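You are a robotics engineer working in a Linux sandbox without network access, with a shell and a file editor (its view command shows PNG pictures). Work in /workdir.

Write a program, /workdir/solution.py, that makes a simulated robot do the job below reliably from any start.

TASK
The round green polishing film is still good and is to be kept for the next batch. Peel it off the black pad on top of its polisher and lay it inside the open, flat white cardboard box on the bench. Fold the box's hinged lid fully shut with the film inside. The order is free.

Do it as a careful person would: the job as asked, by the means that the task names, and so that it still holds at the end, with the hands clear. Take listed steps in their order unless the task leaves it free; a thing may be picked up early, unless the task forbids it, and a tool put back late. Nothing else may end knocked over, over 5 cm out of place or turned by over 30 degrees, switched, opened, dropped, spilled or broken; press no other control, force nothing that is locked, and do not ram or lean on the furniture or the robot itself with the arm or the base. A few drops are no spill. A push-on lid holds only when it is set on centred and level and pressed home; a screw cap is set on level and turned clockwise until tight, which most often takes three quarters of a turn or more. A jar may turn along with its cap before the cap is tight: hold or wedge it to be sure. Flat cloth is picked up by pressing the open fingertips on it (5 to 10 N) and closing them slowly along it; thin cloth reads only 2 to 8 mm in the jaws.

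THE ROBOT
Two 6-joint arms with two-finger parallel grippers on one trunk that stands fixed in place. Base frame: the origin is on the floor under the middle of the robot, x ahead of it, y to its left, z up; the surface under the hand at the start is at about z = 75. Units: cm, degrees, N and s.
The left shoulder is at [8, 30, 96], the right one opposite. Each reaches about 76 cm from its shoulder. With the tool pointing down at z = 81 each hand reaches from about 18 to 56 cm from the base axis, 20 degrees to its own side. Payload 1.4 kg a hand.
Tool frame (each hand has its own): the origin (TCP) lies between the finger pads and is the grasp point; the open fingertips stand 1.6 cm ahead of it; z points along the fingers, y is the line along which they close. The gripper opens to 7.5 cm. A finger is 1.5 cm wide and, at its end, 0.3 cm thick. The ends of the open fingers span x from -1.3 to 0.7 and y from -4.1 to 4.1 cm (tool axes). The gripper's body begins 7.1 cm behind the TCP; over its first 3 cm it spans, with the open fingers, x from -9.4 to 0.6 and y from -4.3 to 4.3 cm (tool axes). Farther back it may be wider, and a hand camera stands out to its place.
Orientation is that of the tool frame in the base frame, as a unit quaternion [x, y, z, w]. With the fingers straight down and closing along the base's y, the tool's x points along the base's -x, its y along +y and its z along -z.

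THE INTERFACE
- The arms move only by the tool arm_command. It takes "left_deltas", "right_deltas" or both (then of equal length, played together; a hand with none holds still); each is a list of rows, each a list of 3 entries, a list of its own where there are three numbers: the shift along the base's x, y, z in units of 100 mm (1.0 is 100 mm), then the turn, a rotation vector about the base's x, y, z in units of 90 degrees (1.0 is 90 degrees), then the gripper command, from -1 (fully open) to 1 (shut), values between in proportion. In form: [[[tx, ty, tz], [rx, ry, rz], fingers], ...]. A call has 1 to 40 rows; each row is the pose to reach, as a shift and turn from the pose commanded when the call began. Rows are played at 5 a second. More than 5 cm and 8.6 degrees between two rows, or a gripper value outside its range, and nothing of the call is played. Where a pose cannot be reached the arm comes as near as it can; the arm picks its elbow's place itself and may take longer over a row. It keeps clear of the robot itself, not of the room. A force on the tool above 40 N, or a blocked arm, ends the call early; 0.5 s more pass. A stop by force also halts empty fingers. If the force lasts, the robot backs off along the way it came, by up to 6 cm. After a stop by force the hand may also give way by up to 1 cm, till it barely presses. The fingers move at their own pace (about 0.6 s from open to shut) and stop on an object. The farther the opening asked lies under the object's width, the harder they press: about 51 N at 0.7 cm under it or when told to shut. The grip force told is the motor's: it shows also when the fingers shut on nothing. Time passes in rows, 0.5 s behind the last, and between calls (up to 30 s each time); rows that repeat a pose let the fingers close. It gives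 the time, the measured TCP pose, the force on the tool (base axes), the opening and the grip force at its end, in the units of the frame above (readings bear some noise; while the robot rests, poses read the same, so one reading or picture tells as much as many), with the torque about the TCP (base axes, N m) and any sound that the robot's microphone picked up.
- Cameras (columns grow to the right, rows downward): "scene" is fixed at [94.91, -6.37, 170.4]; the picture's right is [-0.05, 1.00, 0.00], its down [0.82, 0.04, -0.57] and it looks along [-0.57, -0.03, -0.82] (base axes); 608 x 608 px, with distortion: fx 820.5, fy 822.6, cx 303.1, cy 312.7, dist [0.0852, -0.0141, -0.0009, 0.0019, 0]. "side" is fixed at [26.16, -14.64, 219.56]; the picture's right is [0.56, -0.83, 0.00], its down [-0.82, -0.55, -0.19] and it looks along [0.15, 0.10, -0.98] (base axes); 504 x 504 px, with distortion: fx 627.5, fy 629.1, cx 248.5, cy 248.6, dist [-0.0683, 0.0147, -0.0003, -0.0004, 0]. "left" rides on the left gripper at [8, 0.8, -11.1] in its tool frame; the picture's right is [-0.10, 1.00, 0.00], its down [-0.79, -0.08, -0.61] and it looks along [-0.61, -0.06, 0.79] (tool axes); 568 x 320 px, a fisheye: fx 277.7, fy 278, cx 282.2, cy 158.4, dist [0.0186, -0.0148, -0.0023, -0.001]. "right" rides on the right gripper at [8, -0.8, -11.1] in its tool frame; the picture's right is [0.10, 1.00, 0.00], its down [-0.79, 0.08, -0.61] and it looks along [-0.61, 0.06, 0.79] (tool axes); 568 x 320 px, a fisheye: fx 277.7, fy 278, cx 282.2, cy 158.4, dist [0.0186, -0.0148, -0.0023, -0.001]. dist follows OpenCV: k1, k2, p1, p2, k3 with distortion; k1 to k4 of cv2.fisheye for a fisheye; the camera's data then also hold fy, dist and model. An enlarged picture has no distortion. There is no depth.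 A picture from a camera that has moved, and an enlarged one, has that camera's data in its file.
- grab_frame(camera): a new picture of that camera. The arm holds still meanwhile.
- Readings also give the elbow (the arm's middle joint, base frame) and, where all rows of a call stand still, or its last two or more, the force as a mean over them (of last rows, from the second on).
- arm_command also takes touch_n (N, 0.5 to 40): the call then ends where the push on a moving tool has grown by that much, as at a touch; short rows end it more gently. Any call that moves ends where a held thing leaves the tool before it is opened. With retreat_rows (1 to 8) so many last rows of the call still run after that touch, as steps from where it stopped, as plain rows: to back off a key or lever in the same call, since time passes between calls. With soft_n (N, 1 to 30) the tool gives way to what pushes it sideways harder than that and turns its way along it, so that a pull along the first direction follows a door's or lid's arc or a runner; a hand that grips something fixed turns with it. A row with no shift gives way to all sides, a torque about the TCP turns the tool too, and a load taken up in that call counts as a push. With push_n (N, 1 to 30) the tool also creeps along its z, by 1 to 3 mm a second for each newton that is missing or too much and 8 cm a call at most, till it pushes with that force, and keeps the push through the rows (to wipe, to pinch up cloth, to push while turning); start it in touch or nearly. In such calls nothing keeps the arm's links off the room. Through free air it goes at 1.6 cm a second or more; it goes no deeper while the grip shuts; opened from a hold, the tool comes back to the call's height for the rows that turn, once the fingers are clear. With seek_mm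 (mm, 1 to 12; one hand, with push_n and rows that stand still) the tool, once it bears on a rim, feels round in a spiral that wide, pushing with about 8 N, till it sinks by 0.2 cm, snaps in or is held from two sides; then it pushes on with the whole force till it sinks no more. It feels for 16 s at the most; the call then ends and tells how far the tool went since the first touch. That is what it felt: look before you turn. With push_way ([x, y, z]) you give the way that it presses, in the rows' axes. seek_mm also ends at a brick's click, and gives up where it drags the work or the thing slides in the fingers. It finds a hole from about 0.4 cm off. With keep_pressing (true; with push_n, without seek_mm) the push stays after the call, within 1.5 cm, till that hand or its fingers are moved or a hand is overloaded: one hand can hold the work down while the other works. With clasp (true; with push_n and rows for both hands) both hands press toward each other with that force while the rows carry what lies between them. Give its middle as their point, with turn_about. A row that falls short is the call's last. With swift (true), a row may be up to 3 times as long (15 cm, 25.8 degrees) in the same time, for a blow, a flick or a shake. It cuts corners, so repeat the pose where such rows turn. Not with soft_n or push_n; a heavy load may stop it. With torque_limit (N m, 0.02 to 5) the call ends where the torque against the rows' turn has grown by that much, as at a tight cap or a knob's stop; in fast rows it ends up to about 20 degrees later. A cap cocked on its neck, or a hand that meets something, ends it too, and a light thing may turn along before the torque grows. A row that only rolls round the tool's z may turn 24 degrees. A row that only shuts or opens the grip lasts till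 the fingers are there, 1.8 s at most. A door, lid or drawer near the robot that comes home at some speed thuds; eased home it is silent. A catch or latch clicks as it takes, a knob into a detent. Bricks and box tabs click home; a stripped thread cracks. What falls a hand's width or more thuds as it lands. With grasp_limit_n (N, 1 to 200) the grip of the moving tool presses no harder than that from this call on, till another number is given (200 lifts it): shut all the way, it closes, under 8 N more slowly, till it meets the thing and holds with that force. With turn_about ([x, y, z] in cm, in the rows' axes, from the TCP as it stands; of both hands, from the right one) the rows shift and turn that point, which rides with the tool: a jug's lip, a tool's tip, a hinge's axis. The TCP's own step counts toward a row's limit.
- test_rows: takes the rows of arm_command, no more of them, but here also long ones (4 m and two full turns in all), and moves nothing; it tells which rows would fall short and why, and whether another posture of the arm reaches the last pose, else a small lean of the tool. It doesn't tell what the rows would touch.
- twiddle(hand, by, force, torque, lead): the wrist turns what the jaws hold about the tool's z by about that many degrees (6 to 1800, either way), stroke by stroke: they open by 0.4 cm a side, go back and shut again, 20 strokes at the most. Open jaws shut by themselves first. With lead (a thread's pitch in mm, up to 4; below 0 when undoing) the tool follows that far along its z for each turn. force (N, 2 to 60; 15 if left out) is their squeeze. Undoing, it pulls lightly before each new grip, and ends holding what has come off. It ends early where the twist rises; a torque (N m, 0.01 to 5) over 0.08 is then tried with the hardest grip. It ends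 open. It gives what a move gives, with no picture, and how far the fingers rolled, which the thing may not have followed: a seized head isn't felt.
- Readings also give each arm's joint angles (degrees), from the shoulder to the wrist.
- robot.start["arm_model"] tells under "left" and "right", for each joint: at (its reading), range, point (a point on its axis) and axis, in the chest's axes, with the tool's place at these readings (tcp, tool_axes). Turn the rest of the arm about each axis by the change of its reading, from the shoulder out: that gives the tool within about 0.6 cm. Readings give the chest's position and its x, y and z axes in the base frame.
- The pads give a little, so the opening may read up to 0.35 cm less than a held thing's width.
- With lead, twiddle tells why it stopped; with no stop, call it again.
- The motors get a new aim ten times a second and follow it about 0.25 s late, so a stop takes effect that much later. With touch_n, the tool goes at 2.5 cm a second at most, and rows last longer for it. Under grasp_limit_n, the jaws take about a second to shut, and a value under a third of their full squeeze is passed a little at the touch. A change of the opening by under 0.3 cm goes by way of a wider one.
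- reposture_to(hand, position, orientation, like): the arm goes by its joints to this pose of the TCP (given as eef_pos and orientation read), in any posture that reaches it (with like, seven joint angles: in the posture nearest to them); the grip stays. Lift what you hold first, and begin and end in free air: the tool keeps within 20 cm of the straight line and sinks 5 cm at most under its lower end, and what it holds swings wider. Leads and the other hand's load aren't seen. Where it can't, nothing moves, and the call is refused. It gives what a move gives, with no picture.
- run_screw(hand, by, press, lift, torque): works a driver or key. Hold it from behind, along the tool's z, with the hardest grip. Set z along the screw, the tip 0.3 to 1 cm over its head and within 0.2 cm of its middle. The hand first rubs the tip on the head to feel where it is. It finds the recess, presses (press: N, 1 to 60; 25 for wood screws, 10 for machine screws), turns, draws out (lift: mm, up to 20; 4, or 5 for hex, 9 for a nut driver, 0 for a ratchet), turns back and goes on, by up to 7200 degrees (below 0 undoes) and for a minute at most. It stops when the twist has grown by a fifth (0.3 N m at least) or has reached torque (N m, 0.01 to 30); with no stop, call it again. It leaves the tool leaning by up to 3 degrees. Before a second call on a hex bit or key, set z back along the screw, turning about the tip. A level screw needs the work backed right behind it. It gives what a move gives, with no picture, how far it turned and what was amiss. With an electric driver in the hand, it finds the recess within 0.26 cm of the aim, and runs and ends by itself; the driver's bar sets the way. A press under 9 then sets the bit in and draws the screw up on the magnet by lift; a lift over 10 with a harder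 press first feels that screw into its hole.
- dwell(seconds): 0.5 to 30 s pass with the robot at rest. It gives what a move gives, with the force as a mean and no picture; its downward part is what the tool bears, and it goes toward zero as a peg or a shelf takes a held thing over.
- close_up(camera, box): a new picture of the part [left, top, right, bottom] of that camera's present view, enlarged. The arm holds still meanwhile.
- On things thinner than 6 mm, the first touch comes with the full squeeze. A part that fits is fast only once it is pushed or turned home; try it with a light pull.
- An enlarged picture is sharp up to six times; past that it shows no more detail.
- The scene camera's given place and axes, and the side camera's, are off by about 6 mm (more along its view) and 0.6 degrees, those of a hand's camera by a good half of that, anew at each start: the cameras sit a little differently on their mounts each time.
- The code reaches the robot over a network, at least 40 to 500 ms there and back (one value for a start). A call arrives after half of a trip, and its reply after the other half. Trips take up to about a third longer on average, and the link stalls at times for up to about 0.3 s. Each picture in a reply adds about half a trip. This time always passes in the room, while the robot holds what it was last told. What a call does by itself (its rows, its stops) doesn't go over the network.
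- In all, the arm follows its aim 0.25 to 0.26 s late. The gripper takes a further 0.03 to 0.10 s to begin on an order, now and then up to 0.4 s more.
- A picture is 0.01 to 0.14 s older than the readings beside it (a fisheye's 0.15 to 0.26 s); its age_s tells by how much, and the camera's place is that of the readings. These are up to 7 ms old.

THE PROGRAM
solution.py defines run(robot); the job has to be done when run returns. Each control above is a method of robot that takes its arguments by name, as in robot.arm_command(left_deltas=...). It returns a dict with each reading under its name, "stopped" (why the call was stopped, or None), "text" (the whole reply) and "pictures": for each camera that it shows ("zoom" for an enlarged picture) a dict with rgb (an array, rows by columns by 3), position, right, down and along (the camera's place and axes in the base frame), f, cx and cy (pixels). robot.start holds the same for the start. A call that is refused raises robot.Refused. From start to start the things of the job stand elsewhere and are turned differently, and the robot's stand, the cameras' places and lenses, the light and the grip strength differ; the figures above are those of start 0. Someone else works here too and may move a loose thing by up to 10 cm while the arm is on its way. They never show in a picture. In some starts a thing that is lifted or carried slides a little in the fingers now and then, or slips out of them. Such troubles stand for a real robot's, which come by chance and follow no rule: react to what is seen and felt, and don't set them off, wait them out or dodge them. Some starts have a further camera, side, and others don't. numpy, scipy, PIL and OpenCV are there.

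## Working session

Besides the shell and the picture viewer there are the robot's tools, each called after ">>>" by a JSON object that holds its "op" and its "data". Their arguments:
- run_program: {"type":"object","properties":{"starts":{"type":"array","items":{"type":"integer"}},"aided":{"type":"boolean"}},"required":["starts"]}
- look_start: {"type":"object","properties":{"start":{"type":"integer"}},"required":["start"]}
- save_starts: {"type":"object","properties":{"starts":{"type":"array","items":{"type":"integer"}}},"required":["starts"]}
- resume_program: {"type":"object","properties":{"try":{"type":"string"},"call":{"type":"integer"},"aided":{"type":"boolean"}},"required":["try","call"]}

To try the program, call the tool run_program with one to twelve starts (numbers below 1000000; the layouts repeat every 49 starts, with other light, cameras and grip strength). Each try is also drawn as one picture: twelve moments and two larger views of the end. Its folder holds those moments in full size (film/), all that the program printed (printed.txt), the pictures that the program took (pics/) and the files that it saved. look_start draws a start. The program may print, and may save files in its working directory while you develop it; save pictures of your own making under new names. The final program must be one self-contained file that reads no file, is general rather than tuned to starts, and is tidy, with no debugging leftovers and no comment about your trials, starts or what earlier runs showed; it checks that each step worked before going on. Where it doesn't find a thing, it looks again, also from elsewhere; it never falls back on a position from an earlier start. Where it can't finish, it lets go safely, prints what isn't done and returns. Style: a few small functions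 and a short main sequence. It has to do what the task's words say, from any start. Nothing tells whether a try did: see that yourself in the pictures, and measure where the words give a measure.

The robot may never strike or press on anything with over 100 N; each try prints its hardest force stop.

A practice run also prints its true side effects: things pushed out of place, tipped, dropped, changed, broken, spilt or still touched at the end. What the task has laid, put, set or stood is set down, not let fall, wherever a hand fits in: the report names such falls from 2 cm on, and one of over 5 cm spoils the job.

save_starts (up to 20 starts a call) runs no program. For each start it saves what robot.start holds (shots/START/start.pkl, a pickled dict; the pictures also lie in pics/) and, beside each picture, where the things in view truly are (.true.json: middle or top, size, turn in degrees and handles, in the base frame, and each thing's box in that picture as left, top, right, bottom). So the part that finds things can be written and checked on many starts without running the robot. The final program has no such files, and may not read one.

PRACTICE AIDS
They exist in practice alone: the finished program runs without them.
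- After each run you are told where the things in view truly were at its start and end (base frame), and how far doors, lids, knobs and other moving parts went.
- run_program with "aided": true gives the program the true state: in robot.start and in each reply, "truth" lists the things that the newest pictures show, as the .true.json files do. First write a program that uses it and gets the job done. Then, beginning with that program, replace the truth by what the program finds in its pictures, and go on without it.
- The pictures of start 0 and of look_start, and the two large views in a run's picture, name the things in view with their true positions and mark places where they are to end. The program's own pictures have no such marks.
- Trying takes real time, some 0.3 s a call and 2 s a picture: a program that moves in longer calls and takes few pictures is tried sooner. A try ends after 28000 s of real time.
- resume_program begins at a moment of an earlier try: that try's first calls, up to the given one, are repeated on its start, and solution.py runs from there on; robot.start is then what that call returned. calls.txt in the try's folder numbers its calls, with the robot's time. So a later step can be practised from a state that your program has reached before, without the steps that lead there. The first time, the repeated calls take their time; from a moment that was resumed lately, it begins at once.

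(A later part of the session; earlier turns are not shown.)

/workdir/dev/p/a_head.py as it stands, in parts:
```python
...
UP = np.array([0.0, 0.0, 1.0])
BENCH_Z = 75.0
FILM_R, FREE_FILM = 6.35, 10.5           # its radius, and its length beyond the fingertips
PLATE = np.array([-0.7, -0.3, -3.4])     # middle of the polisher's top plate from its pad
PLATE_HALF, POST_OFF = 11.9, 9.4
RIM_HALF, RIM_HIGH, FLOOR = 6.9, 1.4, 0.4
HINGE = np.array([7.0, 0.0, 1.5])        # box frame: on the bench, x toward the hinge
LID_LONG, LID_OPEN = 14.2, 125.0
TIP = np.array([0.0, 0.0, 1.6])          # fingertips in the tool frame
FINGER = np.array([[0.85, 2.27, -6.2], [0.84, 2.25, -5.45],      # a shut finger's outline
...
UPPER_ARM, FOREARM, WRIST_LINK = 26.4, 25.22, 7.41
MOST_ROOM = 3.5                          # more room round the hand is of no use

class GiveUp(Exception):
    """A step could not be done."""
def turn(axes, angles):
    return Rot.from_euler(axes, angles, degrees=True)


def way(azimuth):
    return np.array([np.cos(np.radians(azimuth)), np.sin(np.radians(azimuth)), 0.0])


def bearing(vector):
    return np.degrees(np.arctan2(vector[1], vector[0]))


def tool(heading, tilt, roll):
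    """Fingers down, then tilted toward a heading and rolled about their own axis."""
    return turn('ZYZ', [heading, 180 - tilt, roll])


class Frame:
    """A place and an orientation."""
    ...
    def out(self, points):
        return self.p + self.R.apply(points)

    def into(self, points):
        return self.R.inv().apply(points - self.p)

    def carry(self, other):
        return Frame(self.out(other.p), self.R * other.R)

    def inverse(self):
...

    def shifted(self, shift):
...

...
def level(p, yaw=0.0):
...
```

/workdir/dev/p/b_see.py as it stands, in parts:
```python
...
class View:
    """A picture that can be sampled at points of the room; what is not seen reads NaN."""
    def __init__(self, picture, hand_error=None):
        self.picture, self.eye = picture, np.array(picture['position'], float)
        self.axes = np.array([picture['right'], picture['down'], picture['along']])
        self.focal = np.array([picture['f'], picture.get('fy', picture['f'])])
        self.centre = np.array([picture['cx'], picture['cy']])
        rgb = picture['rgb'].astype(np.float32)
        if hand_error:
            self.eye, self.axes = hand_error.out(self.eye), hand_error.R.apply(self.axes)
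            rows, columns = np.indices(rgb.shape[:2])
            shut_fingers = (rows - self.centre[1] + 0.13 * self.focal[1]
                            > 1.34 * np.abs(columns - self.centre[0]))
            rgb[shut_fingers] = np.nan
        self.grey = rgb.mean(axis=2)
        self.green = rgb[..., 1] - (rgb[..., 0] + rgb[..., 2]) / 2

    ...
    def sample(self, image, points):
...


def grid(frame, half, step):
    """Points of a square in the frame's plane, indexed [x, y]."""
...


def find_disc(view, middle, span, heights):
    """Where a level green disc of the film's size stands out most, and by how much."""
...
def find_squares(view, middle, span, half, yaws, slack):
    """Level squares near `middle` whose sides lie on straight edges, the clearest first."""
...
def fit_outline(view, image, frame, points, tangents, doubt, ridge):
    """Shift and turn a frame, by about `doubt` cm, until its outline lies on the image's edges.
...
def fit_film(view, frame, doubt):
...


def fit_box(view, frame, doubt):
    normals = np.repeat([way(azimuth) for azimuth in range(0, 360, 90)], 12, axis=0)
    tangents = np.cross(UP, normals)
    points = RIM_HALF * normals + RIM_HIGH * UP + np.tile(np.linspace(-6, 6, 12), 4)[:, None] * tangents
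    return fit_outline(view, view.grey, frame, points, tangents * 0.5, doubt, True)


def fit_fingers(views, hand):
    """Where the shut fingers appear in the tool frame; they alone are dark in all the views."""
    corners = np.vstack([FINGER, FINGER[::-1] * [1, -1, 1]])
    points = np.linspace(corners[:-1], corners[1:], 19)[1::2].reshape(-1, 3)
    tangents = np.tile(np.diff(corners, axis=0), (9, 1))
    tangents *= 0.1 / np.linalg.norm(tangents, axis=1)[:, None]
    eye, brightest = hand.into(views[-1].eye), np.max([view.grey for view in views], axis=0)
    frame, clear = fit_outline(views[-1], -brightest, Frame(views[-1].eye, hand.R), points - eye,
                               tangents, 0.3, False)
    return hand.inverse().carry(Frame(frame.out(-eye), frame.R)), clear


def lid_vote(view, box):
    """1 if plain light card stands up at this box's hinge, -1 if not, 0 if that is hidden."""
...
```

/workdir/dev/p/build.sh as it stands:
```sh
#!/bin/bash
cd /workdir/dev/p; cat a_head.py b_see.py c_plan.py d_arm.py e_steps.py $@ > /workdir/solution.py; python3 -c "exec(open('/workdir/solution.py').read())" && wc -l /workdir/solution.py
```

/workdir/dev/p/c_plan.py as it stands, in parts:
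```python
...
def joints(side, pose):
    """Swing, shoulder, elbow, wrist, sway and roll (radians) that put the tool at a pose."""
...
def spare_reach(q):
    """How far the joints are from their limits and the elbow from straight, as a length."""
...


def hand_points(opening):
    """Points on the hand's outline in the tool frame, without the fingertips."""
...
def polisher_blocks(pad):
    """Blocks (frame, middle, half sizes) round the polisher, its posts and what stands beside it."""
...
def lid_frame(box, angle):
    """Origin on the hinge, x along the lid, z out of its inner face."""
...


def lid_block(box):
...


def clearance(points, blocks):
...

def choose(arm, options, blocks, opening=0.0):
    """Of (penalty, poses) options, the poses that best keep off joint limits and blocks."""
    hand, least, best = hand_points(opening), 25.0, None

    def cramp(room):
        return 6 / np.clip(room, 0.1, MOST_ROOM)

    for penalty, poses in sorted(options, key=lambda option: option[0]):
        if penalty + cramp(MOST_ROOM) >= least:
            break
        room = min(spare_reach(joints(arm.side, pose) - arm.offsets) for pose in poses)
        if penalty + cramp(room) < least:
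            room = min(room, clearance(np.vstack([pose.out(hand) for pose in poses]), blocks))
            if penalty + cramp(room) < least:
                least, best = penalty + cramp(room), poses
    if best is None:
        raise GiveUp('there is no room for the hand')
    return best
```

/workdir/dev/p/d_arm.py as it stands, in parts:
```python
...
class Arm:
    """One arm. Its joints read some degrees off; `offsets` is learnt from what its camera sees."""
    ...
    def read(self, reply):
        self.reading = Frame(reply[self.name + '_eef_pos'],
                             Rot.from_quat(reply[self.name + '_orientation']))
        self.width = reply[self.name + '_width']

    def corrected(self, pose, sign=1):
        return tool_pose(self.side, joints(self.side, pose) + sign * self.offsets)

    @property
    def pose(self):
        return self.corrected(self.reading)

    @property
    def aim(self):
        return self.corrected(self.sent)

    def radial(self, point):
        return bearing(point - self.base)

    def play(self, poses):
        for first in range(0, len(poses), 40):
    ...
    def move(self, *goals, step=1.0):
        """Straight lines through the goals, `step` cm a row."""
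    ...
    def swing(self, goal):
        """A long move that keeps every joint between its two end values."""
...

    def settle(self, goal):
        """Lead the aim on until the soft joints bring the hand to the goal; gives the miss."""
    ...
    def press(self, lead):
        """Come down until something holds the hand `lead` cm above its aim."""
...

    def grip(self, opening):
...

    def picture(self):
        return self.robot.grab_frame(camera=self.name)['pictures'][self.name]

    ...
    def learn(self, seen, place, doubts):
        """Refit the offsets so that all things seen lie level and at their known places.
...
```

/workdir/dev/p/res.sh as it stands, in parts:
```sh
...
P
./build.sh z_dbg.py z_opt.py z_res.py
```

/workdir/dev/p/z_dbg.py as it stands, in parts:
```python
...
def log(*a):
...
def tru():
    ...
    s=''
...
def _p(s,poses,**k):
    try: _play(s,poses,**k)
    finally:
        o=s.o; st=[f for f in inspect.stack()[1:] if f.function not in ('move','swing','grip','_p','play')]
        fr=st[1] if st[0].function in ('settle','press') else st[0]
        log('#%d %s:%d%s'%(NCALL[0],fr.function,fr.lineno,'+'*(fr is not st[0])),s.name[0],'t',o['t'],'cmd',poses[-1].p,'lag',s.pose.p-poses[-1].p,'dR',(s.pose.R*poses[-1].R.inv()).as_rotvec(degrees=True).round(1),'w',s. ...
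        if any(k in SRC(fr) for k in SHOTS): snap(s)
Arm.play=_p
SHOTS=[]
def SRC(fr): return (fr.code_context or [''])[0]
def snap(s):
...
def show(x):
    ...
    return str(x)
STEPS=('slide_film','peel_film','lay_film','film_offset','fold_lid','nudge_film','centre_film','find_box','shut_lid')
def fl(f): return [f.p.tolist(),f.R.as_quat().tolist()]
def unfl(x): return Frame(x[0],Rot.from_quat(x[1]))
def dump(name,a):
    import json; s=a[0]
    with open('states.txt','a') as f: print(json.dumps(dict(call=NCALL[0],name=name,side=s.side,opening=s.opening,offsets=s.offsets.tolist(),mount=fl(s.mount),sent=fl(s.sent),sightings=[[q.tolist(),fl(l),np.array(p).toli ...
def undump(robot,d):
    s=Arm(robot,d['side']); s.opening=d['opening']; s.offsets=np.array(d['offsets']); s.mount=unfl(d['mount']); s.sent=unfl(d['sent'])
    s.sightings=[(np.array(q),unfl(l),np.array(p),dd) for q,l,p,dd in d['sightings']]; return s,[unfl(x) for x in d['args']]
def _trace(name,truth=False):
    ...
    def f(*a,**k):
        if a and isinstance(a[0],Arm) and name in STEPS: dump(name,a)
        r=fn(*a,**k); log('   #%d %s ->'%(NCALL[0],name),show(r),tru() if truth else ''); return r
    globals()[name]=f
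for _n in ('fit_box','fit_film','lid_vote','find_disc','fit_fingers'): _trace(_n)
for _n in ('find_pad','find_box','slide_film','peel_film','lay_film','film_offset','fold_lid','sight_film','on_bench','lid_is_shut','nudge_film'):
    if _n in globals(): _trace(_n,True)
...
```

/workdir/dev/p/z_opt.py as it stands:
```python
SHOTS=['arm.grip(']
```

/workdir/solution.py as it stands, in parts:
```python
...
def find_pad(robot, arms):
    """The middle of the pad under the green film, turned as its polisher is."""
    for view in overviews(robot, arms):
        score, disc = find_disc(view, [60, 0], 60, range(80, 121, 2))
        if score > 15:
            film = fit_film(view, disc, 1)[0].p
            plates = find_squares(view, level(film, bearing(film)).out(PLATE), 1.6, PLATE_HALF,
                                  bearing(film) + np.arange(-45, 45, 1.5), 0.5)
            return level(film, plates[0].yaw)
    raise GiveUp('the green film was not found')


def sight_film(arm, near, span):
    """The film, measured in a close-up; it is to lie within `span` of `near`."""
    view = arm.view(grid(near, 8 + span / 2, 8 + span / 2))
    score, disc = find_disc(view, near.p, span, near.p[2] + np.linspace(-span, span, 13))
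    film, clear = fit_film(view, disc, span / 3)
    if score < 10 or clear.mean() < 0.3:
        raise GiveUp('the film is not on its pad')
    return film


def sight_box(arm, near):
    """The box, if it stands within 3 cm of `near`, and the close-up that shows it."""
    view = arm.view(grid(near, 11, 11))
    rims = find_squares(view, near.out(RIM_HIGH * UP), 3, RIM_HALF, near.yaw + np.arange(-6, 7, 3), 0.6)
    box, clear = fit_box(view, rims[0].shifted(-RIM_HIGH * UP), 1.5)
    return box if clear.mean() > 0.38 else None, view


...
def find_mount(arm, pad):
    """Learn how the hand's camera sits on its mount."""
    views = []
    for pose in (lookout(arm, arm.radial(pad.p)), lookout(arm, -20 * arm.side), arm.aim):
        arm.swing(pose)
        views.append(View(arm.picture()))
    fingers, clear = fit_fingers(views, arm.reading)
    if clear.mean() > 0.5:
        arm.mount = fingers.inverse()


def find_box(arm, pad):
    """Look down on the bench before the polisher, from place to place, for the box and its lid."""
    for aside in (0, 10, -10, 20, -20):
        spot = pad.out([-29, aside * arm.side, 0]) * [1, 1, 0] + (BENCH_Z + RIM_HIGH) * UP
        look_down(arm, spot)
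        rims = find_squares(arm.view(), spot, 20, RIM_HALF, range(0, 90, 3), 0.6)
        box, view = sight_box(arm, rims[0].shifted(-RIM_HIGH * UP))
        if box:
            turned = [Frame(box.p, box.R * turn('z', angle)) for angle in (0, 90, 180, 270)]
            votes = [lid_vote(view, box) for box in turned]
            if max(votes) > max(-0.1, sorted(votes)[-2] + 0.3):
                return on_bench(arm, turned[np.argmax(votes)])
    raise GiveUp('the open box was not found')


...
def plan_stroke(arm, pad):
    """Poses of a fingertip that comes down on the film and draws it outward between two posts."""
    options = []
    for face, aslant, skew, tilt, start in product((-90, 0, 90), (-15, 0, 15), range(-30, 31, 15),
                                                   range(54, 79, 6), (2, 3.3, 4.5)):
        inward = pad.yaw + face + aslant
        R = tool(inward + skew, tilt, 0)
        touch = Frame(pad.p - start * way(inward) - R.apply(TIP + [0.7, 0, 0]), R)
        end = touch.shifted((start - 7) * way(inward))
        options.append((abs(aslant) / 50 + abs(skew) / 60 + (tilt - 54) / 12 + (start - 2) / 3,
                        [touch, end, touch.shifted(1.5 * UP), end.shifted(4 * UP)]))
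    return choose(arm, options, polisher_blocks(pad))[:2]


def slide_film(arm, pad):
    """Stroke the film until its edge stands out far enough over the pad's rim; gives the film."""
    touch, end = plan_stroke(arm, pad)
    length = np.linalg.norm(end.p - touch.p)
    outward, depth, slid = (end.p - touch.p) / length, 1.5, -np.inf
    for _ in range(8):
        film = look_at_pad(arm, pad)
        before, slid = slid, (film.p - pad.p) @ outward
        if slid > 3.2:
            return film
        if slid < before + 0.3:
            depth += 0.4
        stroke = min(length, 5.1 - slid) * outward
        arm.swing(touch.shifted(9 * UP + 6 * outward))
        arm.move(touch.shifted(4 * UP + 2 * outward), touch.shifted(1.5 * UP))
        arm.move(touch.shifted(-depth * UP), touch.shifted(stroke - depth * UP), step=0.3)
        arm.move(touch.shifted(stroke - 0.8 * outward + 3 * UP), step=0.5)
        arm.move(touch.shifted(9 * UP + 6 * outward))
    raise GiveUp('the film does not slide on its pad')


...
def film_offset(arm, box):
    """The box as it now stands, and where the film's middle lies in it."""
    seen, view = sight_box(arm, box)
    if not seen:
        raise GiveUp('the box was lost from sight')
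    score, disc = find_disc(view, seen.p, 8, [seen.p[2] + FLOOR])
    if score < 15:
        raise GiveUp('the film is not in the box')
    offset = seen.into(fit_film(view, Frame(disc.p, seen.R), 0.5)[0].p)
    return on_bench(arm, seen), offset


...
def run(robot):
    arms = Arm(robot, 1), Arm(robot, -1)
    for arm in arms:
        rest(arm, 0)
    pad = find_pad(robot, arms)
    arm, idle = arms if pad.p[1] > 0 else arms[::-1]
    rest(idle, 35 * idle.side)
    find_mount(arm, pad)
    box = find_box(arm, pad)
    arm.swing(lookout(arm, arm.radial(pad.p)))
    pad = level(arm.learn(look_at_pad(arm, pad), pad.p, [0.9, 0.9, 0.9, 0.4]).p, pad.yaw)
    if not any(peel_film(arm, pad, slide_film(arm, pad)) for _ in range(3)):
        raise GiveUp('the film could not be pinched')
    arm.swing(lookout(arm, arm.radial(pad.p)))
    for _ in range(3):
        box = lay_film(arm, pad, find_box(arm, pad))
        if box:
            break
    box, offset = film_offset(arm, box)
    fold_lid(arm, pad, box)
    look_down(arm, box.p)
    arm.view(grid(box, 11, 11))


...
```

```bash
cd /workdir/dev/p; cp e_steps.py ../e_steps_v1.py; python3 - <<'P'
import re
s=open('a_head.py').read()
s=s.replace("FILM_R, FREE_FILM = 6.35, 10.5           # its radius, and its length beyond the fingertips\n","FILM_R = 6.35\n")
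s=s.replace("LID_LONG, LID_OPEN = 14.2, 125.0\n","LID_HALF, LID_OPEN = 7.05, 125.0\n")
open('a_head.py','w').write(s)

s=open('b_see.py').read()
s=s.replace("        self.grey = rgb.mean(axis=2)\n","        self.grey, self.blue = rgb.mean(axis=2), rgb[..., 2]\n")
old=s[s.index("def fit_box("):s.index("def fit_fingers(")]
new='''def square(half, high):
    """Points and tangents round a level square."""
    normals = np.repeat([way(azimuth) for azimuth in range(0, 360, 90)], 12, axis=0)
    tangents = np.cross(UP, normals)
    return half * normals + high * UP + np.tile(np.linspace(-6, 6, 12), 4)[:, None] * tangents, tangents / 2


def fit_box(view, frame):
    return fit_outline(view, view.grey, frame, *square(RIM_HALF, RIM_HIGH), 1.5, True)


def fit_shut_lid(view, frame):
    return fit_outline(view, view.blue, frame, *square(LID_HALF, 0), 1.5, False)


'''
s=s.replace(old,new)
open('b_see.py','w').write(s)

s=open('c_plan.py').read()
old=s[s.index("def choose("):]
new='''def cheapest(arm, options, blocks, opening=0.0):
    """Cost and poses of the (penalty, poses) option that best keeps off joint limits and blocks."""
    hand, least, best = hand_points(opening), 25.0, None

    def cramp(room):
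        return 6 / np.clip(room, 0.1, MOST_ROOM)

    for penalty, poses in sorted(options, key=lambda option: option[0]):
        if penalty + cramp(MOST_ROOM) >= least:
            break
        room = min(spare_reach(joints(arm.side, pose) - arm.offsets) for pose in poses)
        if penalty + cramp(room) < least:
            room = min(room, clearance(np.vstack([pose.out(hand) for pose in poses]), blocks))
            if penalty + cramp(room) < least:
                least, best = penalty + cramp(room), poses
    return least, best


def choose(arm, options, blocks, opening=0.0):
    _, poses = cheapest(arm, options, blocks, opening)
    if poses is None:
        raise GiveUp('there is no room for the hand')
    return poses
'''
s=s.replace(old,new)
open('c_plan.py','w').write(s)
P
cat > e_steps.py <<'P'


# ---------------------------------------------------------------- finding

def rest(arm):
    arm.swing(Frame(arm.base + 19 * way(15 * arm.side) + 103 * UP, tool(15 * arm.side, 20, 0)))


def look_out(arm, heading):
    """Go above everything on the bench, with the camera facing along the heading."""
    arm.swing(Frame(arm.base + 36 * way(heading) + 113 * UP, tool(heading, 62, 90 * arm.side)))


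def look_down(arm, spot):
    reach = min(np.linalg.norm((spot - arm.base)[:2]) + 2, 45)
    heading = arm.radial(spot) + arm.side * np.degrees(9 / reach)
    arm.swing(Frame(arm.base + reach * way(heading) + 104 * UP, tool(heading, 38, 90 * arm.side)))


def overviews(robot, arms):
    for camera in ('scene', 'side'):
        if camera in robot.start['pictures']:
            yield View(robot.grab_frame(camera=camera)['pictures'][camera])
    for arm in arms:
        for inward in (0, 30):
            look_out(arm, -inward * arm.side)
            yield arm.view()
        rest(arm)


def find_pad(robot, arms):
    """The middle of the pad under the green film, turned as its polisher is."""
    for view in overviews(robot, arms):
        score, disc = find_disc(view, [60, 0], 60, range(80, 121, 2))
        if score > 15:
            film = fit_film(view, disc, 1)[0].p
            plates = find_squares(view, level(film, bearing(film)).out(PLATE), 1.6, PLATE_HALF,
                                  bearing(film) + np.arange(-45, 45, 1.5), 0.5)
            return level(film, plates[0].yaw)
    raise GiveUp('the green film was not found')


def find_mount(arm):
    """Learn how the hand's camera sits on its mount."""
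    views = [View(arm.picture())]
    for inward in (0, 25):
        look_out(arm, -inward * arm.side)
        views.append(View(arm.picture()))
    fingers, clear = fit_fingers(views, arm.reading)
    if clear.mean() > 0.5:
        arm.mount = fingers.inverse()


def sight_film(arm, near, span):
    """The film, measured in a close-up; it is to lie within `span` of `near`."""
    view = arm.view(grid(near, 8 + span / 2, 8 + span / 2))
    score, disc = find_disc(view, near.p, span, near.p[2] + np.linspace(-span, span, 13))
    film, clear = fit_film(view, disc, span / 3)
    if score < 10 or clear.mean() < 0.3:
        raise GiveUp('the film is not on its pad')
    return film


def look_at_pad(arm, pad):
    heading = arm.radial(pad.p)
    arm.swing(Frame(pad.p - 17 * way(heading) + 12 * UP, tool(heading + 12 * arm.side, 62, 90 * arm.side)))
    return sight_film(arm, pad, 6)


def sight_box(arm, near):
    """The box, if it stands within 3 cm of `near`, and the close-up that shows it."""
    view = arm.view(grid(near, 11, 11))
    rims = find_squares(view, near.out(RIM_HIGH * UP), 3, RIM_HALF, near.yaw + np.arange(-6, 7, 3), 0.6)
    box, clear = fit_box(view, rims[0].shifted(-RIM_HIGH * UP))
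    return box if clear.mean() > 0.38 else None, view


def on_bench(arm, box):
    far = max(np.linalg.norm(box.p - arm.pose.p) / 15, 1)
    return arm.learn(box, BENCH_Z * UP, [np.inf, np.inf, 0.25 * far, 0.7 * far**2])


def find_box(arm, pad):
    """Look down on the bench before the polisher, from place to place, for the box and its lid."""
    for aside in (0, 10, -10, 20, -20):
        spot = pad.out([-29, aside * arm.side, 0]) * [1, 1, 0] + (BENCH_Z + RIM_HIGH) * UP
        look_down(arm, spot)
        rims = find_squares(arm.view(), spot, 20, RIM_HALF, range(0, 90, 3), 0.6)
        box, view = sight_box(arm, rims[0].shifted(-RIM_HIGH * UP))
        if box:
            turned = [Frame(box.p, box.R * turn('z', angle)) for angle in (0, 90, 180, 270)]
            votes = [lid_vote(view, box) for box in turned]
            if max(votes) > max(-0.1, sorted(votes)[-2] + 0.3):
                return on_bench(arm, turned[np.argmax(votes)])
    raise GiveUp('the open box was not found')


def calibrate(arm, pad):
    """Learn the arm's errors from the box and the film; gives the pad as this arm finds it."""
    find_mount(arm)
    find_box(arm, pad)
    look_out(arm, arm.radial(pad.p))
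    return level(arm.learn(look_at_pad(arm, pad), pad.p, [0.9, 0.9, 0.9, 0.4]).p, pad.yaw)


# ---------------------------------------------------------------- peeling

def tip_at(point, R):
    return Frame(point - R.apply(TIP), R)


def plan_stroke(arm, pad):
    """Poses of a fingertip that comes down on the film and draws it outward between two posts."""
    options = []
    for face, aslant, skew, tilt, start in product((-90, 0, 90), (-15, 0, 15), range(-30, 31, 15),
                                                   (66, 72, 77, 82), (2, 3.3, 4.5)):
        inward = way(pad.yaw + face + aslant)
        R = tool(bearing(inward) + skew, tilt, 0)
        touch = tip_at(pad.p - start * inward - R.apply([0.7, 0, 0]), R)
        options.append((abs(aslant) / 50 + abs(skew) / 60 + abs(tilt - 70) / 10 + (start - 2) / 3,
                        [touch.shifted(8 * UP - 7 * inward), touch.shifted(3 * UP - 2 * inward),
                         touch, touch.shifted((start - 7) * inward)]))
    return choose(arm, options, polisher_blocks(pad))


def slide_film(arm, pad):
    """Stroke the film until its edge stands out far enough over the pad's rim; gives the film."""
    clear, near, touch, end = plan_stroke(arm, pad)
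    length = np.linalg.norm(end.p - touch.p)
    outward, lead, slid = (end.p - touch.p) / length, 1.3, -np.inf
    for _ in range(10):
        film = look_at_pad(arm, pad)
        before, slid = slid, (film.p - pad.p) @ outward
        if slid > 3.2:
            return film
        if slid < before + 0.3:
            lead = min(lead + 0.3, 2.2)
        stroke = min(length, 5.3 - slid) * outward
        arm.swing(clear)
        arm.move(near, touch.shifted(1.5 * UP))
        arm.move(touch.shifted(0.3 * UP), step=0.3)
        arm.press(lead)
        arm.move(arm.aim.shifted(stroke), step=0.3)
        arm.move(touch.shifted(stroke - 0.8 * outward + 3 * UP), step=0.5)
        arm.move(clear)
    raise GiveUp('the film does not slide on its pad')


def plan_pinch(arm, pad, film):
    """Poses that bring the open jaws over and under the edge that stands out."""
    inward, options = bearing(pad.p - film.p), []
    for skew, tilt, roll in product(range(-30, 31, 15), (66, 72, 78), (90, -90)):
        ahead = way(inward + skew)
        pinch = tip_at(film.p - 4.9 * ahead + 0.15 * UP, tool(inward + skew, tilt, roll * arm.side))
        options.append((abs(skew) / 30 + abs(tilt - 72) / 12 + (roll < 0),
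                        [pinch.shifted(up * UP - back * ahead)
                         for up, back in ((10, 8), (4, 4.5), (0, 3), (0, 0))]))
    return choose(arm, options, polisher_blocks(pad), JAWS_AJAR)


def peel_film(arm, pad):
    """Pinch the film's edge and lift it off; gives where its middle then is in the tool frame."""
    for _ in range(3):
        film = slide_film(arm, pad)
        clear, near, before, pinch = plan_pinch(arm, pad, film)
        arm.swing(clear)
        arm.move(near)
        shift = sight_film(arm, level(film.p), 2).p - film.p
        arm.opening = JAWS_AJAR
        arm.settle(before.shifted(shift))
        if arm.settle(pinch.shifted(shift)) > 0.6:
            arm.move(before.shifted(shift))
        arm.grip(0)
        held = arm.pose.into(film.p + shift)
        arm.move(arm.aim.shifted(4 * UP), step=0.5)
        arm.move(clear)
        if arm.holds:
            return held
    raise GiveUp('the film could not be pinched')


# ---------------------------------------------------------------- laying

def plan_lay(arm, held, place, blocks):
    """Poses, in the frame of the place, that land the film's free edge and unroll it from there."""
    free = np.linalg.norm(held[1:]) - TIP[2] + FILM_R
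    chord, rolled, options = free - 0.7, 90 * np.sign(joints(arm.side, arm.aim)[5]), []
    for heading, tilt, roll in product(range(0, 360, 15), range(0, 71, 10), (90, -90)):
        slope, R = np.radians(90 - tilt), tool(heading, tilt, roll)
        stages = [(4.8 - chord * np.cos(slope), chord * np.sin(slope) + up) for up in (8, 2, 0)]
        stages += [(6.7 - free + radius * (slope - np.sin(slope)), max(radius * (1 - np.cos(slope)), 1.6))
                   for radius in (chord / slope, 3.5)]
        poses = [tip_at(along * way(heading) + (FLOOR + high) * UP - R.apply([held[0], 0, 0]), R)
                 for along, high in stages]
        options.append((abs(tilt - 40) / 25 + abs((heading + 45) % 90 - 45) / 60 + 1.5 * (roll != rolled),
                        [place.carry(pose) for pose in poses]))
    return [place.inverse().carry(pose) for pose in choose(arm, options, blocks, JAWS_AJAR)]


def let_go(arm, clear):
    arm.grip(JAWS_AJAR)
    arm.move(arm.aim.shifted(arm.aim.R.apply(-3.5 * UP)), step=0.4)
    arm.move(clear)
    arm.grip(0)


def lay_film(arm, pad, held):
    """Unroll the film into the box, which is sighted anew at each stage; gives the box."""
    look_out(arm, arm.radial(pad.p))
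    for _ in range(4):
        box = find_box(arm, pad)
        above, *path = plan_lay(arm, held, box, polisher_blocks(pad) + [lid_block(box)])
        arm.swing(box.carry(above))
        for pose in path:
            arm.settle(box.carry(pose))
            seen, _ = sight_box(arm, box)
            if not seen or np.linalg.norm(seen.p - box.p) > 2.5:
                arm.move(box.carry(above))
                break
            box = on_bench(arm, seen)
        else:
            arm.settle(box.carry(path[-1]))
            let_go(arm, box.carry(path[0]))
            return box
    raise GiveUp('the box could not be kept in sight')


def put_back(arm, pad, held):
    place = pad.shifted(-FLOOR * UP)
    above, *path = [place.carry(pose) for pose in plan_lay(arm, held, place, polisher_blocks(pad))]
    look_out(arm, arm.radial(pad.p))
    arm.swing(above)
    arm.move(*path, step=0.5)
    let_go(arm, above)


def film_offset(arm, box):
    """The box as it now stands, and where the film's middle lies in it."""
    seen, view = sight_box(arm, box)
    if not seen:
        raise GiveUp('the box was lost from sight')
    score, disc = find_disc(view, seen.p, 8, [seen.p[2] + FLOOR])
    if score < 15:
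        raise GiveUp('the film is not in the box')
    offset = seen.into(fit_film(view, Frame(disc.p, seen.R), 0.5)[0].p)
    return on_bench(arm, seen), offset * [1, 1, 0]


def centre_film(arm, box):
    """See that the film lies within the walls, and draw it there if it does not; gives the box."""
    above = arm.aim
    for _ in range(5):
        box, offset = film_offset(arm, box)
        if np.abs(offset).max() < 0.5:
            return box
        arm.move(tip_at(box.out(offset / 2 + (FLOOR + 1.5) * UP), above.R))
        arm.move(arm.aim.shifted(-1.5 * UP), step=0.3)
        arm.press(1.2)
        goal = arm.pose.p - box.R.apply(offset)
        for _ in range(3):
            arm.move(arm.aim.shifted((goal - arm.pose.p) * [1, 1, 0]), step=0.2)
        arm.move(arm.pose.shifted(2 * UP), step=0.5)
        arm.move(above)
    raise GiveUp('the film does not lie flat in the box')


# ---------------------------------------------------------------- folding

def fold_options(arm, box):
    """Ways for a fingertip to come down behind the lid and swing it over."""
    options, best_lean = [], tool(box.yaw + 180, 20, 0).apply(UP)
    stations = [(LID_OPEN, 5.5)] + [(angle, 0.5) for angle in range(120, -1, -15)]
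    for heading, tilt, roll, aside in product(range(0, 360, 30), (10, 20, 35, 50, 65), (90, -90, 0), (0, -4, 4)):
        R = tool(box.yaw + heading, tilt, roll * arm.side)
        arc = [tip_at(lid_frame(box, angle).out([12.5, aside, -off]), R) for angle, off in stations]
        options.append((3 * np.linalg.norm(R.apply(UP) - best_lean) + abs(aside) / 5 + 0.4 * (roll != 90),
                        [arc[0].shifted(8 * UP), *arc]))
    return options


def fold_lid(arm, pad, box):
    above, start, *arc = choose(arm, fold_options(arm, box), polisher_blocks(pad))
    arm.swing(above)
    arm.move(start)
    arm.move(*arc, step=0.55)
    arm.press(1.5)
    arm.move(arc[-1].shifted(6 * UP), step=0.5)
    arm.move(arc[-1].shifted(16 * UP))


def lid_is_shut(arm, box):
    """Whether the lid lies level at the height of the walls, with no green showing round it."""
    look_down(arm, box.p)
    view = arm.view(grid(box, 11, 11))
    tops = find_squares(view, box.out(RIM_HIGH * UP), 5, LID_HALF, box.yaw + np.arange(-15, 16, 3), 0.4)
    lid, clear = fit_shut_lid(view, tops[0])
    green = view.sample(view.green, grid(tops[0], 8, 0.25))
    return (clear.mean() > 0.5 and lid.R.apply(UP)[2] > np.cos(np.radians(4))
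            and np.mean(green > np.nanmedian(green) + 20) < 0.005)


def shut_lid(arm, other, pad, box):
    """Fold the lid with whichever arm stands better for it, until it is seen to be shut."""
    arm.move(arm.aim.shifted((100 - arm.aim.p[2]) * UP))
    own, others = (cheapest(each, fold_options(each, box), polisher_blocks(pad))[0] for each in (arm, other))
    if others + 1 < own:
        rest(arm)
        arm = other
        find_mount(arm)
        box = find_box(arm, pad)
    for _ in range(3):
        fold_lid(arm, pad, box)
        if lid_is_shut(arm, box):
            return
        seen, _ = sight_box(arm, box)
        box = on_bench(arm, seen) if seen else box
    raise GiveUp('the lid does not stay shut')


def run(robot):
    arms = [Arm(robot, 1), Arm(robot, -1)]
    undone = 'the film is not in the box and the lid is not shut'
    try:
        for arm in arms:
            rest(arm)
        pad = find_pad(robot, arms)
        arm, other = arms if pad.p[1] > 0 else arms[::-1]
        pad = calibrate(arm, pad)
        held = peel_film(arm, pad)
        try:
            box = lay_film(arm, pad, held)
        finally:
            if arm.holds:
                put_back(arm, pad, held)
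        box = centre_film(arm, box)
        undone = 'the lid is not shut'
        shut_lid(arm, other, pad, box)
        print('Done: the film lies in the box and the lid is shut.')
    except (GiveUp, robot.Refused) as trouble:
        print(f'Not done: {undone} ({trouble}).')
P
python3 - <<'P'
s=open('a_head.py').read()
s=s.replace("MOST_ROOM = 3.5 ","JAWS_AJAR = 2.2\nMOST_ROOM = 3.5 ")
open('a_head.py','w').write(s)
s=open('d_arm.py').read()
s=s.replace("    def radial(self","    @property\n    def holds(self):\n        return self.opening == 0 and self.width > 0.07\n\n    def radial(self")
open('d_arm.py','w').write(s)
s=open('z_dbg.py').read()
s=s.replace("STEPS=('slide_film','peel_film','lay_film','film_offset','fold_lid','nudge_film','centre_film','find_box','shut_lid')","STEPS=('slide_film','peel_film','lay_film','fold_lid','centre_film','find_box','shut_lid')")
s=s.replace("args=[fl(x) for x in a[1:] if isinstance(x,Frame)]","args=[fl(x) if isinstance(x,Frame) else x.tolist() for x in a[1:] if isinstance(x,(Frame,np.ndarray))]")
s=s.replace("return s,[unfl(x) for x in d['args']]","return s,[unfl(x) if len(x)==2 else np.array(x) for x in d['args']]")
s=s.replace("'fit_box','fit_film',","'fit_box','fit_shut_lid','fit_film',")
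s=s.replace("'lid_is_shut','nudge_film'","'lid_is_shut','centre_film','calibrate'")
s=s.replace("        log('#%d %s:%d%s'","        cl=min(clearance(p.out(hand_points(s.opening)),polisher_blocks(PADS[-1])) for p in poses) if PADS else 9; el=min(np.degrees(joints(s.side,p)[2]-s.offsets[2]) for p in poses)\n        log('#%d %s:%d%s'")
s=s.replace("'F',np.array(o[s.name+'_wrist_force']))","'F',np.array(o[s.name+'_wrist_force']),'cl %.1f el %.0f'%(cl,el))")
s=s.replace("SHOTS=[]\n","SHOTS=[]; PADS=[]\n")
s=s.replace("log('   #%d %s ->'%(NCALL[0],name),show(r),tru() if truth else ''); return r","log('   #%d %s ->'%(NCALL[0],name),show(r),tru() if truth else '')\n        if name in ('find_pad','calibrate'): PADS.append(r)\n        return r")
open('z_dbg.py','w').write(s)
P
echo "SHOTS=[]" > z_opt.py; ./build.sh z_dbg.py z_opt.py
```

```text
904 /workdir/solution.py
```

>>> {"op": "run_program", "data": {"starts": [19,10,24,46], "aided": true}}

```text
start 19: the program ran to its end; ended at 226 s after 131 calls; force stops 0; side effects: none; picture: runs/020_start19/film.png
truly, at the start (base frame, cm): polishing film middle [74.1, -27.4, 101.9]; lapping film box middle [58.7, -1.4, 75.7], turned 33.0 degrees; film box lid middle [52.6, 7.8, 82.3], turned to 125.0 degrees (shut 0.0, open 125.0); waste water tub middle [37.1, -35.0, 80.0], turned -135.0 degrees; mains switch middle [55.6, -20.6, 78.5], turned to 12.0 degrees (shut -12.0, open 12.0); start key middle [59.0, -20.1, 87.0], slid to -0.0 (shut 0.0, open 0.1); clear key middle [60.6, -18.5, 87.0], slid to -0.0 (shut 0.0, open 0.1); bottle cap middle [39.2, -54.1, 90.2], turned -115.0 degrees; front right clamp lever middle [59.4, -28.1, 104.3], turned to 0.0 degrees (shut 0.0, open 115.0);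 water bottle middle [39.2, -54.1, 82.8], turned -115.0 degrees; jog key middle [62.2, -17.0, 87.0], slid to -0.0 (shut 0.0, open 0.1); lint-free wipe middle [53.8, -47.1, 75.1]; down key middle [63.8, -15.4, 87.0], slid to -0.0 (shut 0.0, open 0.1); up key middle [65.4, -13.8, 87.0], slid to -0.0 (shut 0.0, open 0.1); mode key middle [67.0, -12.3, 87.0], slid to -0.0 (shut 0.0, open 0.1); second fibre polisher middle [71.7, -25.3, 91.2], turned -136.0 degrees
truly, at the end (base frame, cm): polishing film middle [58.9, -1.1, 75.5]; lapping film box middle [58.7, -1.4, 75.7], turned 33.0 degrees; film box lid middle [52.6, 7.8, 82.3], turned to 125.0 degrees (shut 0.0, open 125.0); bottle cap middle [39.2, -54.1, 90.2], turned -115.0 degrees; waste water tub middle [37.1, -35.0, 80.0], turned -135.0 degrees; start key middle [59.0, -20.1, 87.0], slid to -0.0 (shut 0.0, open 0.1); water bottle middle [39.2, -54.1, 82.8], turned -115.0 degrees; clear key middle [60.6, -18.5, 87.0], slid to -0.0 (shut 0.0, open 0.1); jog key middle [62.2, -17.0, 87.0], slid to -0.0 (shut 0.0, open 0.1); down key middle [63.8, -15.4, 87.0], slid to -0.0 (shut 0.0, open 0.1); up key middle [65.4, -13.8, 87.0], slid to -0.0 (shut 0.0, open 0.1); mode key middle [67.0, -12.3, 87.0], slid to -0.0 (shut 0.0, open 0.1); front right clamp lever middle [59.4, -28.1, 104.3], turned to 0.0 degrees (shut 0.0, open 115.0); mains switch middle [55.6, -20.6, 78.5], turned to 12.0 degrees (shut -12.0, open 12.0); front left clamp lever middle [74.3, -12.6, 104.3], turned to 0.0 degrees (shut 0.0, open 115.0); bottle cap middle [76.4, -3.3, 90.2], turned -115.0 degrees
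truly, parts that move: film box lid turns from 0 (shut) to 125 (open) degrees: 125 at the start, 125 to 125 on the way, 125 at the end; mains switch turns from -12 (shut) to 12 (open) degrees: 12 at the start, 12 to 12 on the way, 12 at the end; start key slides from 0 (shut) to 1 (open) mm: -0 at the start, -0 to -0 on the way, -0 at the end; clear key slides from 0 (shut) to 1 (open) mm: -0 at the start, -0 to -0 on the way, -0 at the end; front right clamp lever turns from 0 (shut) to 115 (open) degrees: 0 at the start, 0 to 0 on the way, 0 at the end; jog key slides from 0 (shut) to 1 (open) mm: -0 at the start, -0 to -0 on the way, -0 at the end; down key slides from 0 (shut) to 1 (open) mm: -0 at the start, -0 to -0 on the way, -0 at the end; up key slides from 0 (shut) to 1 (open) mm: -0 at the start, -0 to -0 on the way, -0 at the end
Not done: the lid is not shut (the open box was not found).

start 10: the program ran to its end; ended at 247 s after 99 calls; force stops 0; side effects: none; picture: runs/020_start10/film.png
truly, at the start (base frame, cm): polishing film middle [62.8, 31.7, 101.9]; lapping film box middle [43.6, 10.4, 75.7], turned -163.0 degrees; film box lid middle [46.8, -0.2, 82.3], turned to 125.0 degrees (shut 0.0, open 125.0); mode key middle [47.6, 24.6, 87.0], slid to -0.0 (shut 0.0, open 0.1); up key middle [49.2, 23.0, 87.0], slid to -0.0 (shut 0.0, open 0.1); bottle cap middle [38.6, 33.9, 90.2], turned -25.0 degrees; down key middle [50.8, 21.4, 87.0], slid to -0.0 (shut 0.0, open 0.1); jog key middle [52.3, 19.8, 87.0], slid to -0.0 (shut 0.0, open 0.1); water bottle middle [38.6, 33.9, 82.8], turned -25.0 degrees; clear key middle [53.9, 18.2, 87.0], slid to -0.0 (shut 0.0, open 0.1); start key middle [55.5, 16.6, 87.0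], slid to -0.0 (shut 0.0, open 0.1); front left clamp lever middle [48.0, 31.8, 104.3], turned to 0.0 degrees (shut 0.0, open 115.0); mains switch middle [56.0, 13.2, 78.5], turned to 12.0 degrees (shut -12.0, open 12.0); second fibre polisher middle [60.7, 29.3, 91.2], turned -46.0 degrees; masking tape roll middle [33.2, 43.6, 76.0], turned -15.0 degrees; clear plastic bag middle [53.3, 44.8, 82.4]
truly, at the end (base frame, cm): polishing film middle [44.1, 10.5, 75.5]; lapping film box middle [43.7, 10.4, 75.7], turned -164.0 degrees; film box lid middle [43.7, 10.5, 76.5], turned to -0.0 degrees (shut 0.0, open 125.0); front right clamp lever middle [26.4, 51.0, 104.3], turned to 112.0 degrees (shut 0.0, open 115.0); bottle cap middle [38.6, 33.9, 90.2], turned -25.0 degrees; front left clamp lever middle [48.0, 31.8, 104.3], turned to 0.0 degrees (shut 0.0, open 115.0); start key middle [20.7, 50.6, 87.0], slid to -0.0 (shut 0.0, open 0.1); water bottle middle [38.6, 33.9, 82.8], turned -25.0 degrees; down key middle [15.9, 55.3, 87.0], slid to -0.0 (shut 0.0, open 0.1); mode key middle [47.6, 24.6, 87.0], slid to -0.0 (shut 0.0, open 0.1); masking tape roll middle [33.2, 43.6, 76.0], turned -15.0 degrees; start key middle [55.5, 16.6, 87.0], slid to -0.0 (shut 0.0, open 0.1); up key middle [14.3, 56.9, 87.0], slid to -0.0 (shut 0.0, open 0.1); front right clamp lever middle [63.5, 17.0, 104.3], turned to 0.0 degrees (shut 0.0, open 115.0); clear key middle [53.9, 18.2, 87.0], slid to -0.0 (shut 0.0, open 0.1); jog key middle [52.3, 19.8, 87.0], slid to -0.0 (shut 0.0, open 0.1)
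truly, parts that move: film box lid turns from 0 (shut) to 125 (open) degrees: 125 at the start, -0 to 125 on the way, -0 at the end; mode key slides from 0 (shut) to 1 (open) mm: -0 at the start, -0 to -0 on the way, -0 at the end; up key slides from 0 (shut) to 1 (open) mm: -0 at the start, -0 to -0 on the way, -0 at the end; down key slides from 0 (shut) to 1 (open) mm: -0 at the start, -0 to -0 on the way, -0 at the end; jog key slides from 0 (shut) to 1 (open) mm: -0 at the start, -0 to -0 on the way, -0 at the end; clear key slides from 0 (shut) to 1 (open) mm: -0 at the start, -0 to -0 on the way, -0 at the end; start key slides from 0 (shut) to 1 (open) mm: -0 at the start, -0 to -0 on the way, -0 at the end; front left clamp lever turns from 0 (shut) to 115 (open) degrees: 0 at the start, 0 to 0 on the way, 0 at the end
Done: the film lies in the box and the lid is shut.

start 24: the program ran to its end; ended at 6 s after 1 calls; force stops 1, the hardest at 40 N; side effects: polisher is still touched; picture: runs/020_start24/film.png
truly, at the start (base frame, cm): polishing film middle [76.9, 17.6, 101.9]; lapping film box middle [53.5, -1.3, 75.7], turned -167.0 degrees; film box lid middle [55.9, -12.1, 82.3], turned to 125.0 degrees (shut 0.0, open 125.0); bottle cap middle [52.8, 19.8, 90.2], turned -25.0 degrees; masking tape roll middle [47.4, 29.5, 76.0], turned -15.0 degrees; water bottle middle [52.8, 19.8, 82.8], turned -25.0 degrees; rubber polishing pad middle [60.2, 38.5, 81.5], turned -48.0 degrees; rubber polishing pad middle [60.5, 38.1, 81.5], turned -48.0 degrees; rubber polishing pad middle [60.9, 37.7, 81.5], turned -48.0 degrees; rubber polishing pad middle [61.3, 37.3, 81.5], turned -48.0 degrees; rubber polishing pad middle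 [61.7, 36.9, 81.5], turned -48.0 degrees; mains switch middle [35.4, 33.1, 78.5], turned to 12.0 degrees (shut -12.0, open 12.0); clear plastic tub middle [63.6, 34.6, 78.7], turned -48.0 degrees; clear plastic bag middle [67.5, 30.6, 82.4]; first fibre polisher middle [39.9, 49.2, 91.2], turned -45.0 degrees; mode key middle [61.8, 10.4, 87.0], slid to -0.0 (shut 0.0, open 0.1)
truly, at the end (base frame, cm): polishing film middle [76.9, 17.6, 101.9]; lapping film box middle [53.5, -1.3, 75.7], turned -167.0 degrees; film box lid middle [55.9, -12.1, 82.3], turned to 125.0 degrees (shut 0.0, open 125.0); bottle cap middle [52.8, 19.8, 90.2], turned -25.0 degrees; platen middle [41.9, 51.7, 100.8], turned to 0.0 degrees (shut 0.0, open 360.0); rubber polishing pad middle [41.9, 51.7, 101.6], turned -45.0 degrees; polishing film middle [41.9, 51.7, 101.9]; front left clamp lever middle [62.1, 17.7, 104.3], turned to 0.0 degrees (shut 0.0, open 115.0); first fibre polisher middle [39.9, 49.2, 91.2], turned -45.0 degrees; water bottle middle [52.8, 19.8, 82.8], turned -25.0 degrees; mains switch middle [35.3, 33.1, 78.5], turned to 12.0 degrees (shut -12.0, open 12.0); rubber polishing pad middle [60.2, 38.5, 81.5], turned -48.0 degrees; masking tape roll middle [47.4, 29.5, 76.0], turned -15.0 degrees; rubber polishing pad middle [60.5, 38.1, 81.5], turned -48.0 degrees; rubber polishing pad middle [60.9, 37.7, 81.5], turned -48.0 degrees; rubber polishing pad middle [61.3, 37.3, 81.5], turned -48.0 degrees
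truly, parts that move: film box lid turns from 0 (shut) to 125 (open) degrees: 125 at the start, 125 to 125 on the way, 125 at the end; mains switch turns from -12 (shut) to 12 (open) degrees: 12 at the start, 12 to 12 on the way, 12 at the end; mode key slides from 0 (shut) to 1 (open) mm: -0 at the start, -0 to -0 on the way, -0 at the end; platen turns from 0 (shut) to 360 (open) degrees: 0 at the start, 0 to 0 on the way, 0 at the end; front left clamp lever turns from 0 (shut) to 115 (open) degrees: 0 at the start, 0 to 0 on the way, 0 at the end
Not done: the film is not in the box and the lid is not shut (stopped in row 26 (left hand): the force on the tool passed its limit at 40 N (the readings are from after the stop); the commanded pose is now the measured one).

start 46: the program ran to its end; ended at 261 s after 122 calls; force stops 0; side effects: film green is still touched; picture: runs/020_start46/film.png
truly, at the start (base frame, cm): polishing film middle [76.9, 31.7, 101.9]; lapping film box middle [59.3, 8.9, 75.7], turned 125.0 degrees; film box lid middle [50.1, 2.6, 82.3], turned to 125.0 degrees (shut 0.0, open 125.0); bottle cap middle [52.8, 33.9, 90.2], turned -25.0 degrees; water bottle middle [52.8, 33.9, 82.8], turned -25.0 degrees; masking tape roll middle [47.4, 43.6, 76.0], turned -15.0 degrees; mains switch middle [35.4, 47.2, 78.5], turned to 12.0 degrees (shut -12.0, open 12.0); start key middle [34.8, 50.6, 87.0], slid to -0.0 (shut 0.0, open 0.1); mode key middle [61.8, 24.6, 87.0], slid to -0.0 (shut 0.0, open 0.1); clear key middle [33.2, 52.2, 87.0], slid to -0.0 (shut 0.0, open 0.1); up key middle [63.3, 23.0, 87.0], slid to -0.0 (shut 0.0, open 0.1); jog key middle [31.6, 53.8, 87.0], slid to -0.0 (shut 0.0,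 open 0.1); front right clamp lever middle [40.5, 51.0, 104.3], turned to 112.0 degrees (shut 0.0, open 115.0); down key middle [64.9, 21.4, 87.0], slid to -0.0 (shut 0.0, open 0.1); down key middle [30.1, 55.3, 87.0], slid to -0.0 (shut 0.0, open 0.1); front left clamp lever middle [62.1, 31.8, 104.3], turned to 0.0 degrees (shut 0.0, open 115.0)
truly, at the end (base frame, cm): polishing film middle [60.1, 9.5, 85.3]; lapping film box middle [59.3, 8.9, 75.7], turned 125.0 degrees; film box lid middle [50.1, 2.6, 82.3], turned to 125.0 degrees (shut 0.0, open 125.0); jog key middle [66.5, 19.8, 87.0], slid to -0.0 (shut 0.0, open 0.1); down key middle [64.9, 21.4, 87.0], slid to -0.0 (shut 0.0, open 0.1); clear key middle [68.0, 18.2, 87.0], slid to -0.0 (shut 0.0, open 0.1); up key middle [63.3, 23.0, 87.0], slid to -0.0 (shut 0.0, open 0.1); start key middle [69.6, 16.6, 87.0], slid to -0.0 (shut 0.0, open 0.1); mode key middle [61.8, 24.6, 87.0], slid to -0.0 (shut 0.0, open 0.1); mains switch middle [70.1, 13.2, 78.5], turned to 12.0 degrees (shut -12.0, open 12.0); bottle cap middle [52.8, 33.9, 90.2], turned -25.0 degrees; front right clamp lever middle [77.6, 17.0, 104.3], turned to 0.0 degrees (shut 0.0, open 115.0); front left clamp lever middle [62.1, 31.8, 104.3], turned to -0.0 degrees (shut 0.0, open 115.0); water bottle middle [52.8, 33.9, 82.8], turned -25.0 degrees; second fibre polisher middle [74.8, 29.3, 91.2], turned -46.0 degrees; platen middle [76.9, 31.7, 100.8], turned to -0.0 degrees (shut 0.0, open 360.0)
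truly, parts that move: film box lid turns from 0 (shut) to 125 (open) degrees: 125 at the start, 125 to 125 on the way, 125 at the end; mains switch turns from -12 (shut) to 12 (open) degrees: 12 at the start, 12 to 12 on the way, 12 at the end; start key slides from 0 (shut) to 1 (open) mm: -0 at the start, -0 to -0 on the way, -0 at the end; mode key slides from 0 (shut) to 1 (open) mm: -0 at the start, -0 to -0 on the way, -0 at the end; clear key slides from 0 (shut) to 1 (open) mm: -0 at the start, -0 to -0 on the way, -0 at the end; up key slides from 0 (shut) to 1 (open) mm: -0 at the start, -0 to -0 on the way, -0 at the end; jog key slides from 0 (shut) to 1 (open) mm: -0 at the start, -0 to -0 on the way, -0 at the end; front right clamp lever turns from 0 (shut) to 115 (open) degrees: 112 at the start, 0 to 112 on the way, 0 at the end
Not done: the film is not in the box and the lid is not shut (there is no room for the hand).
```

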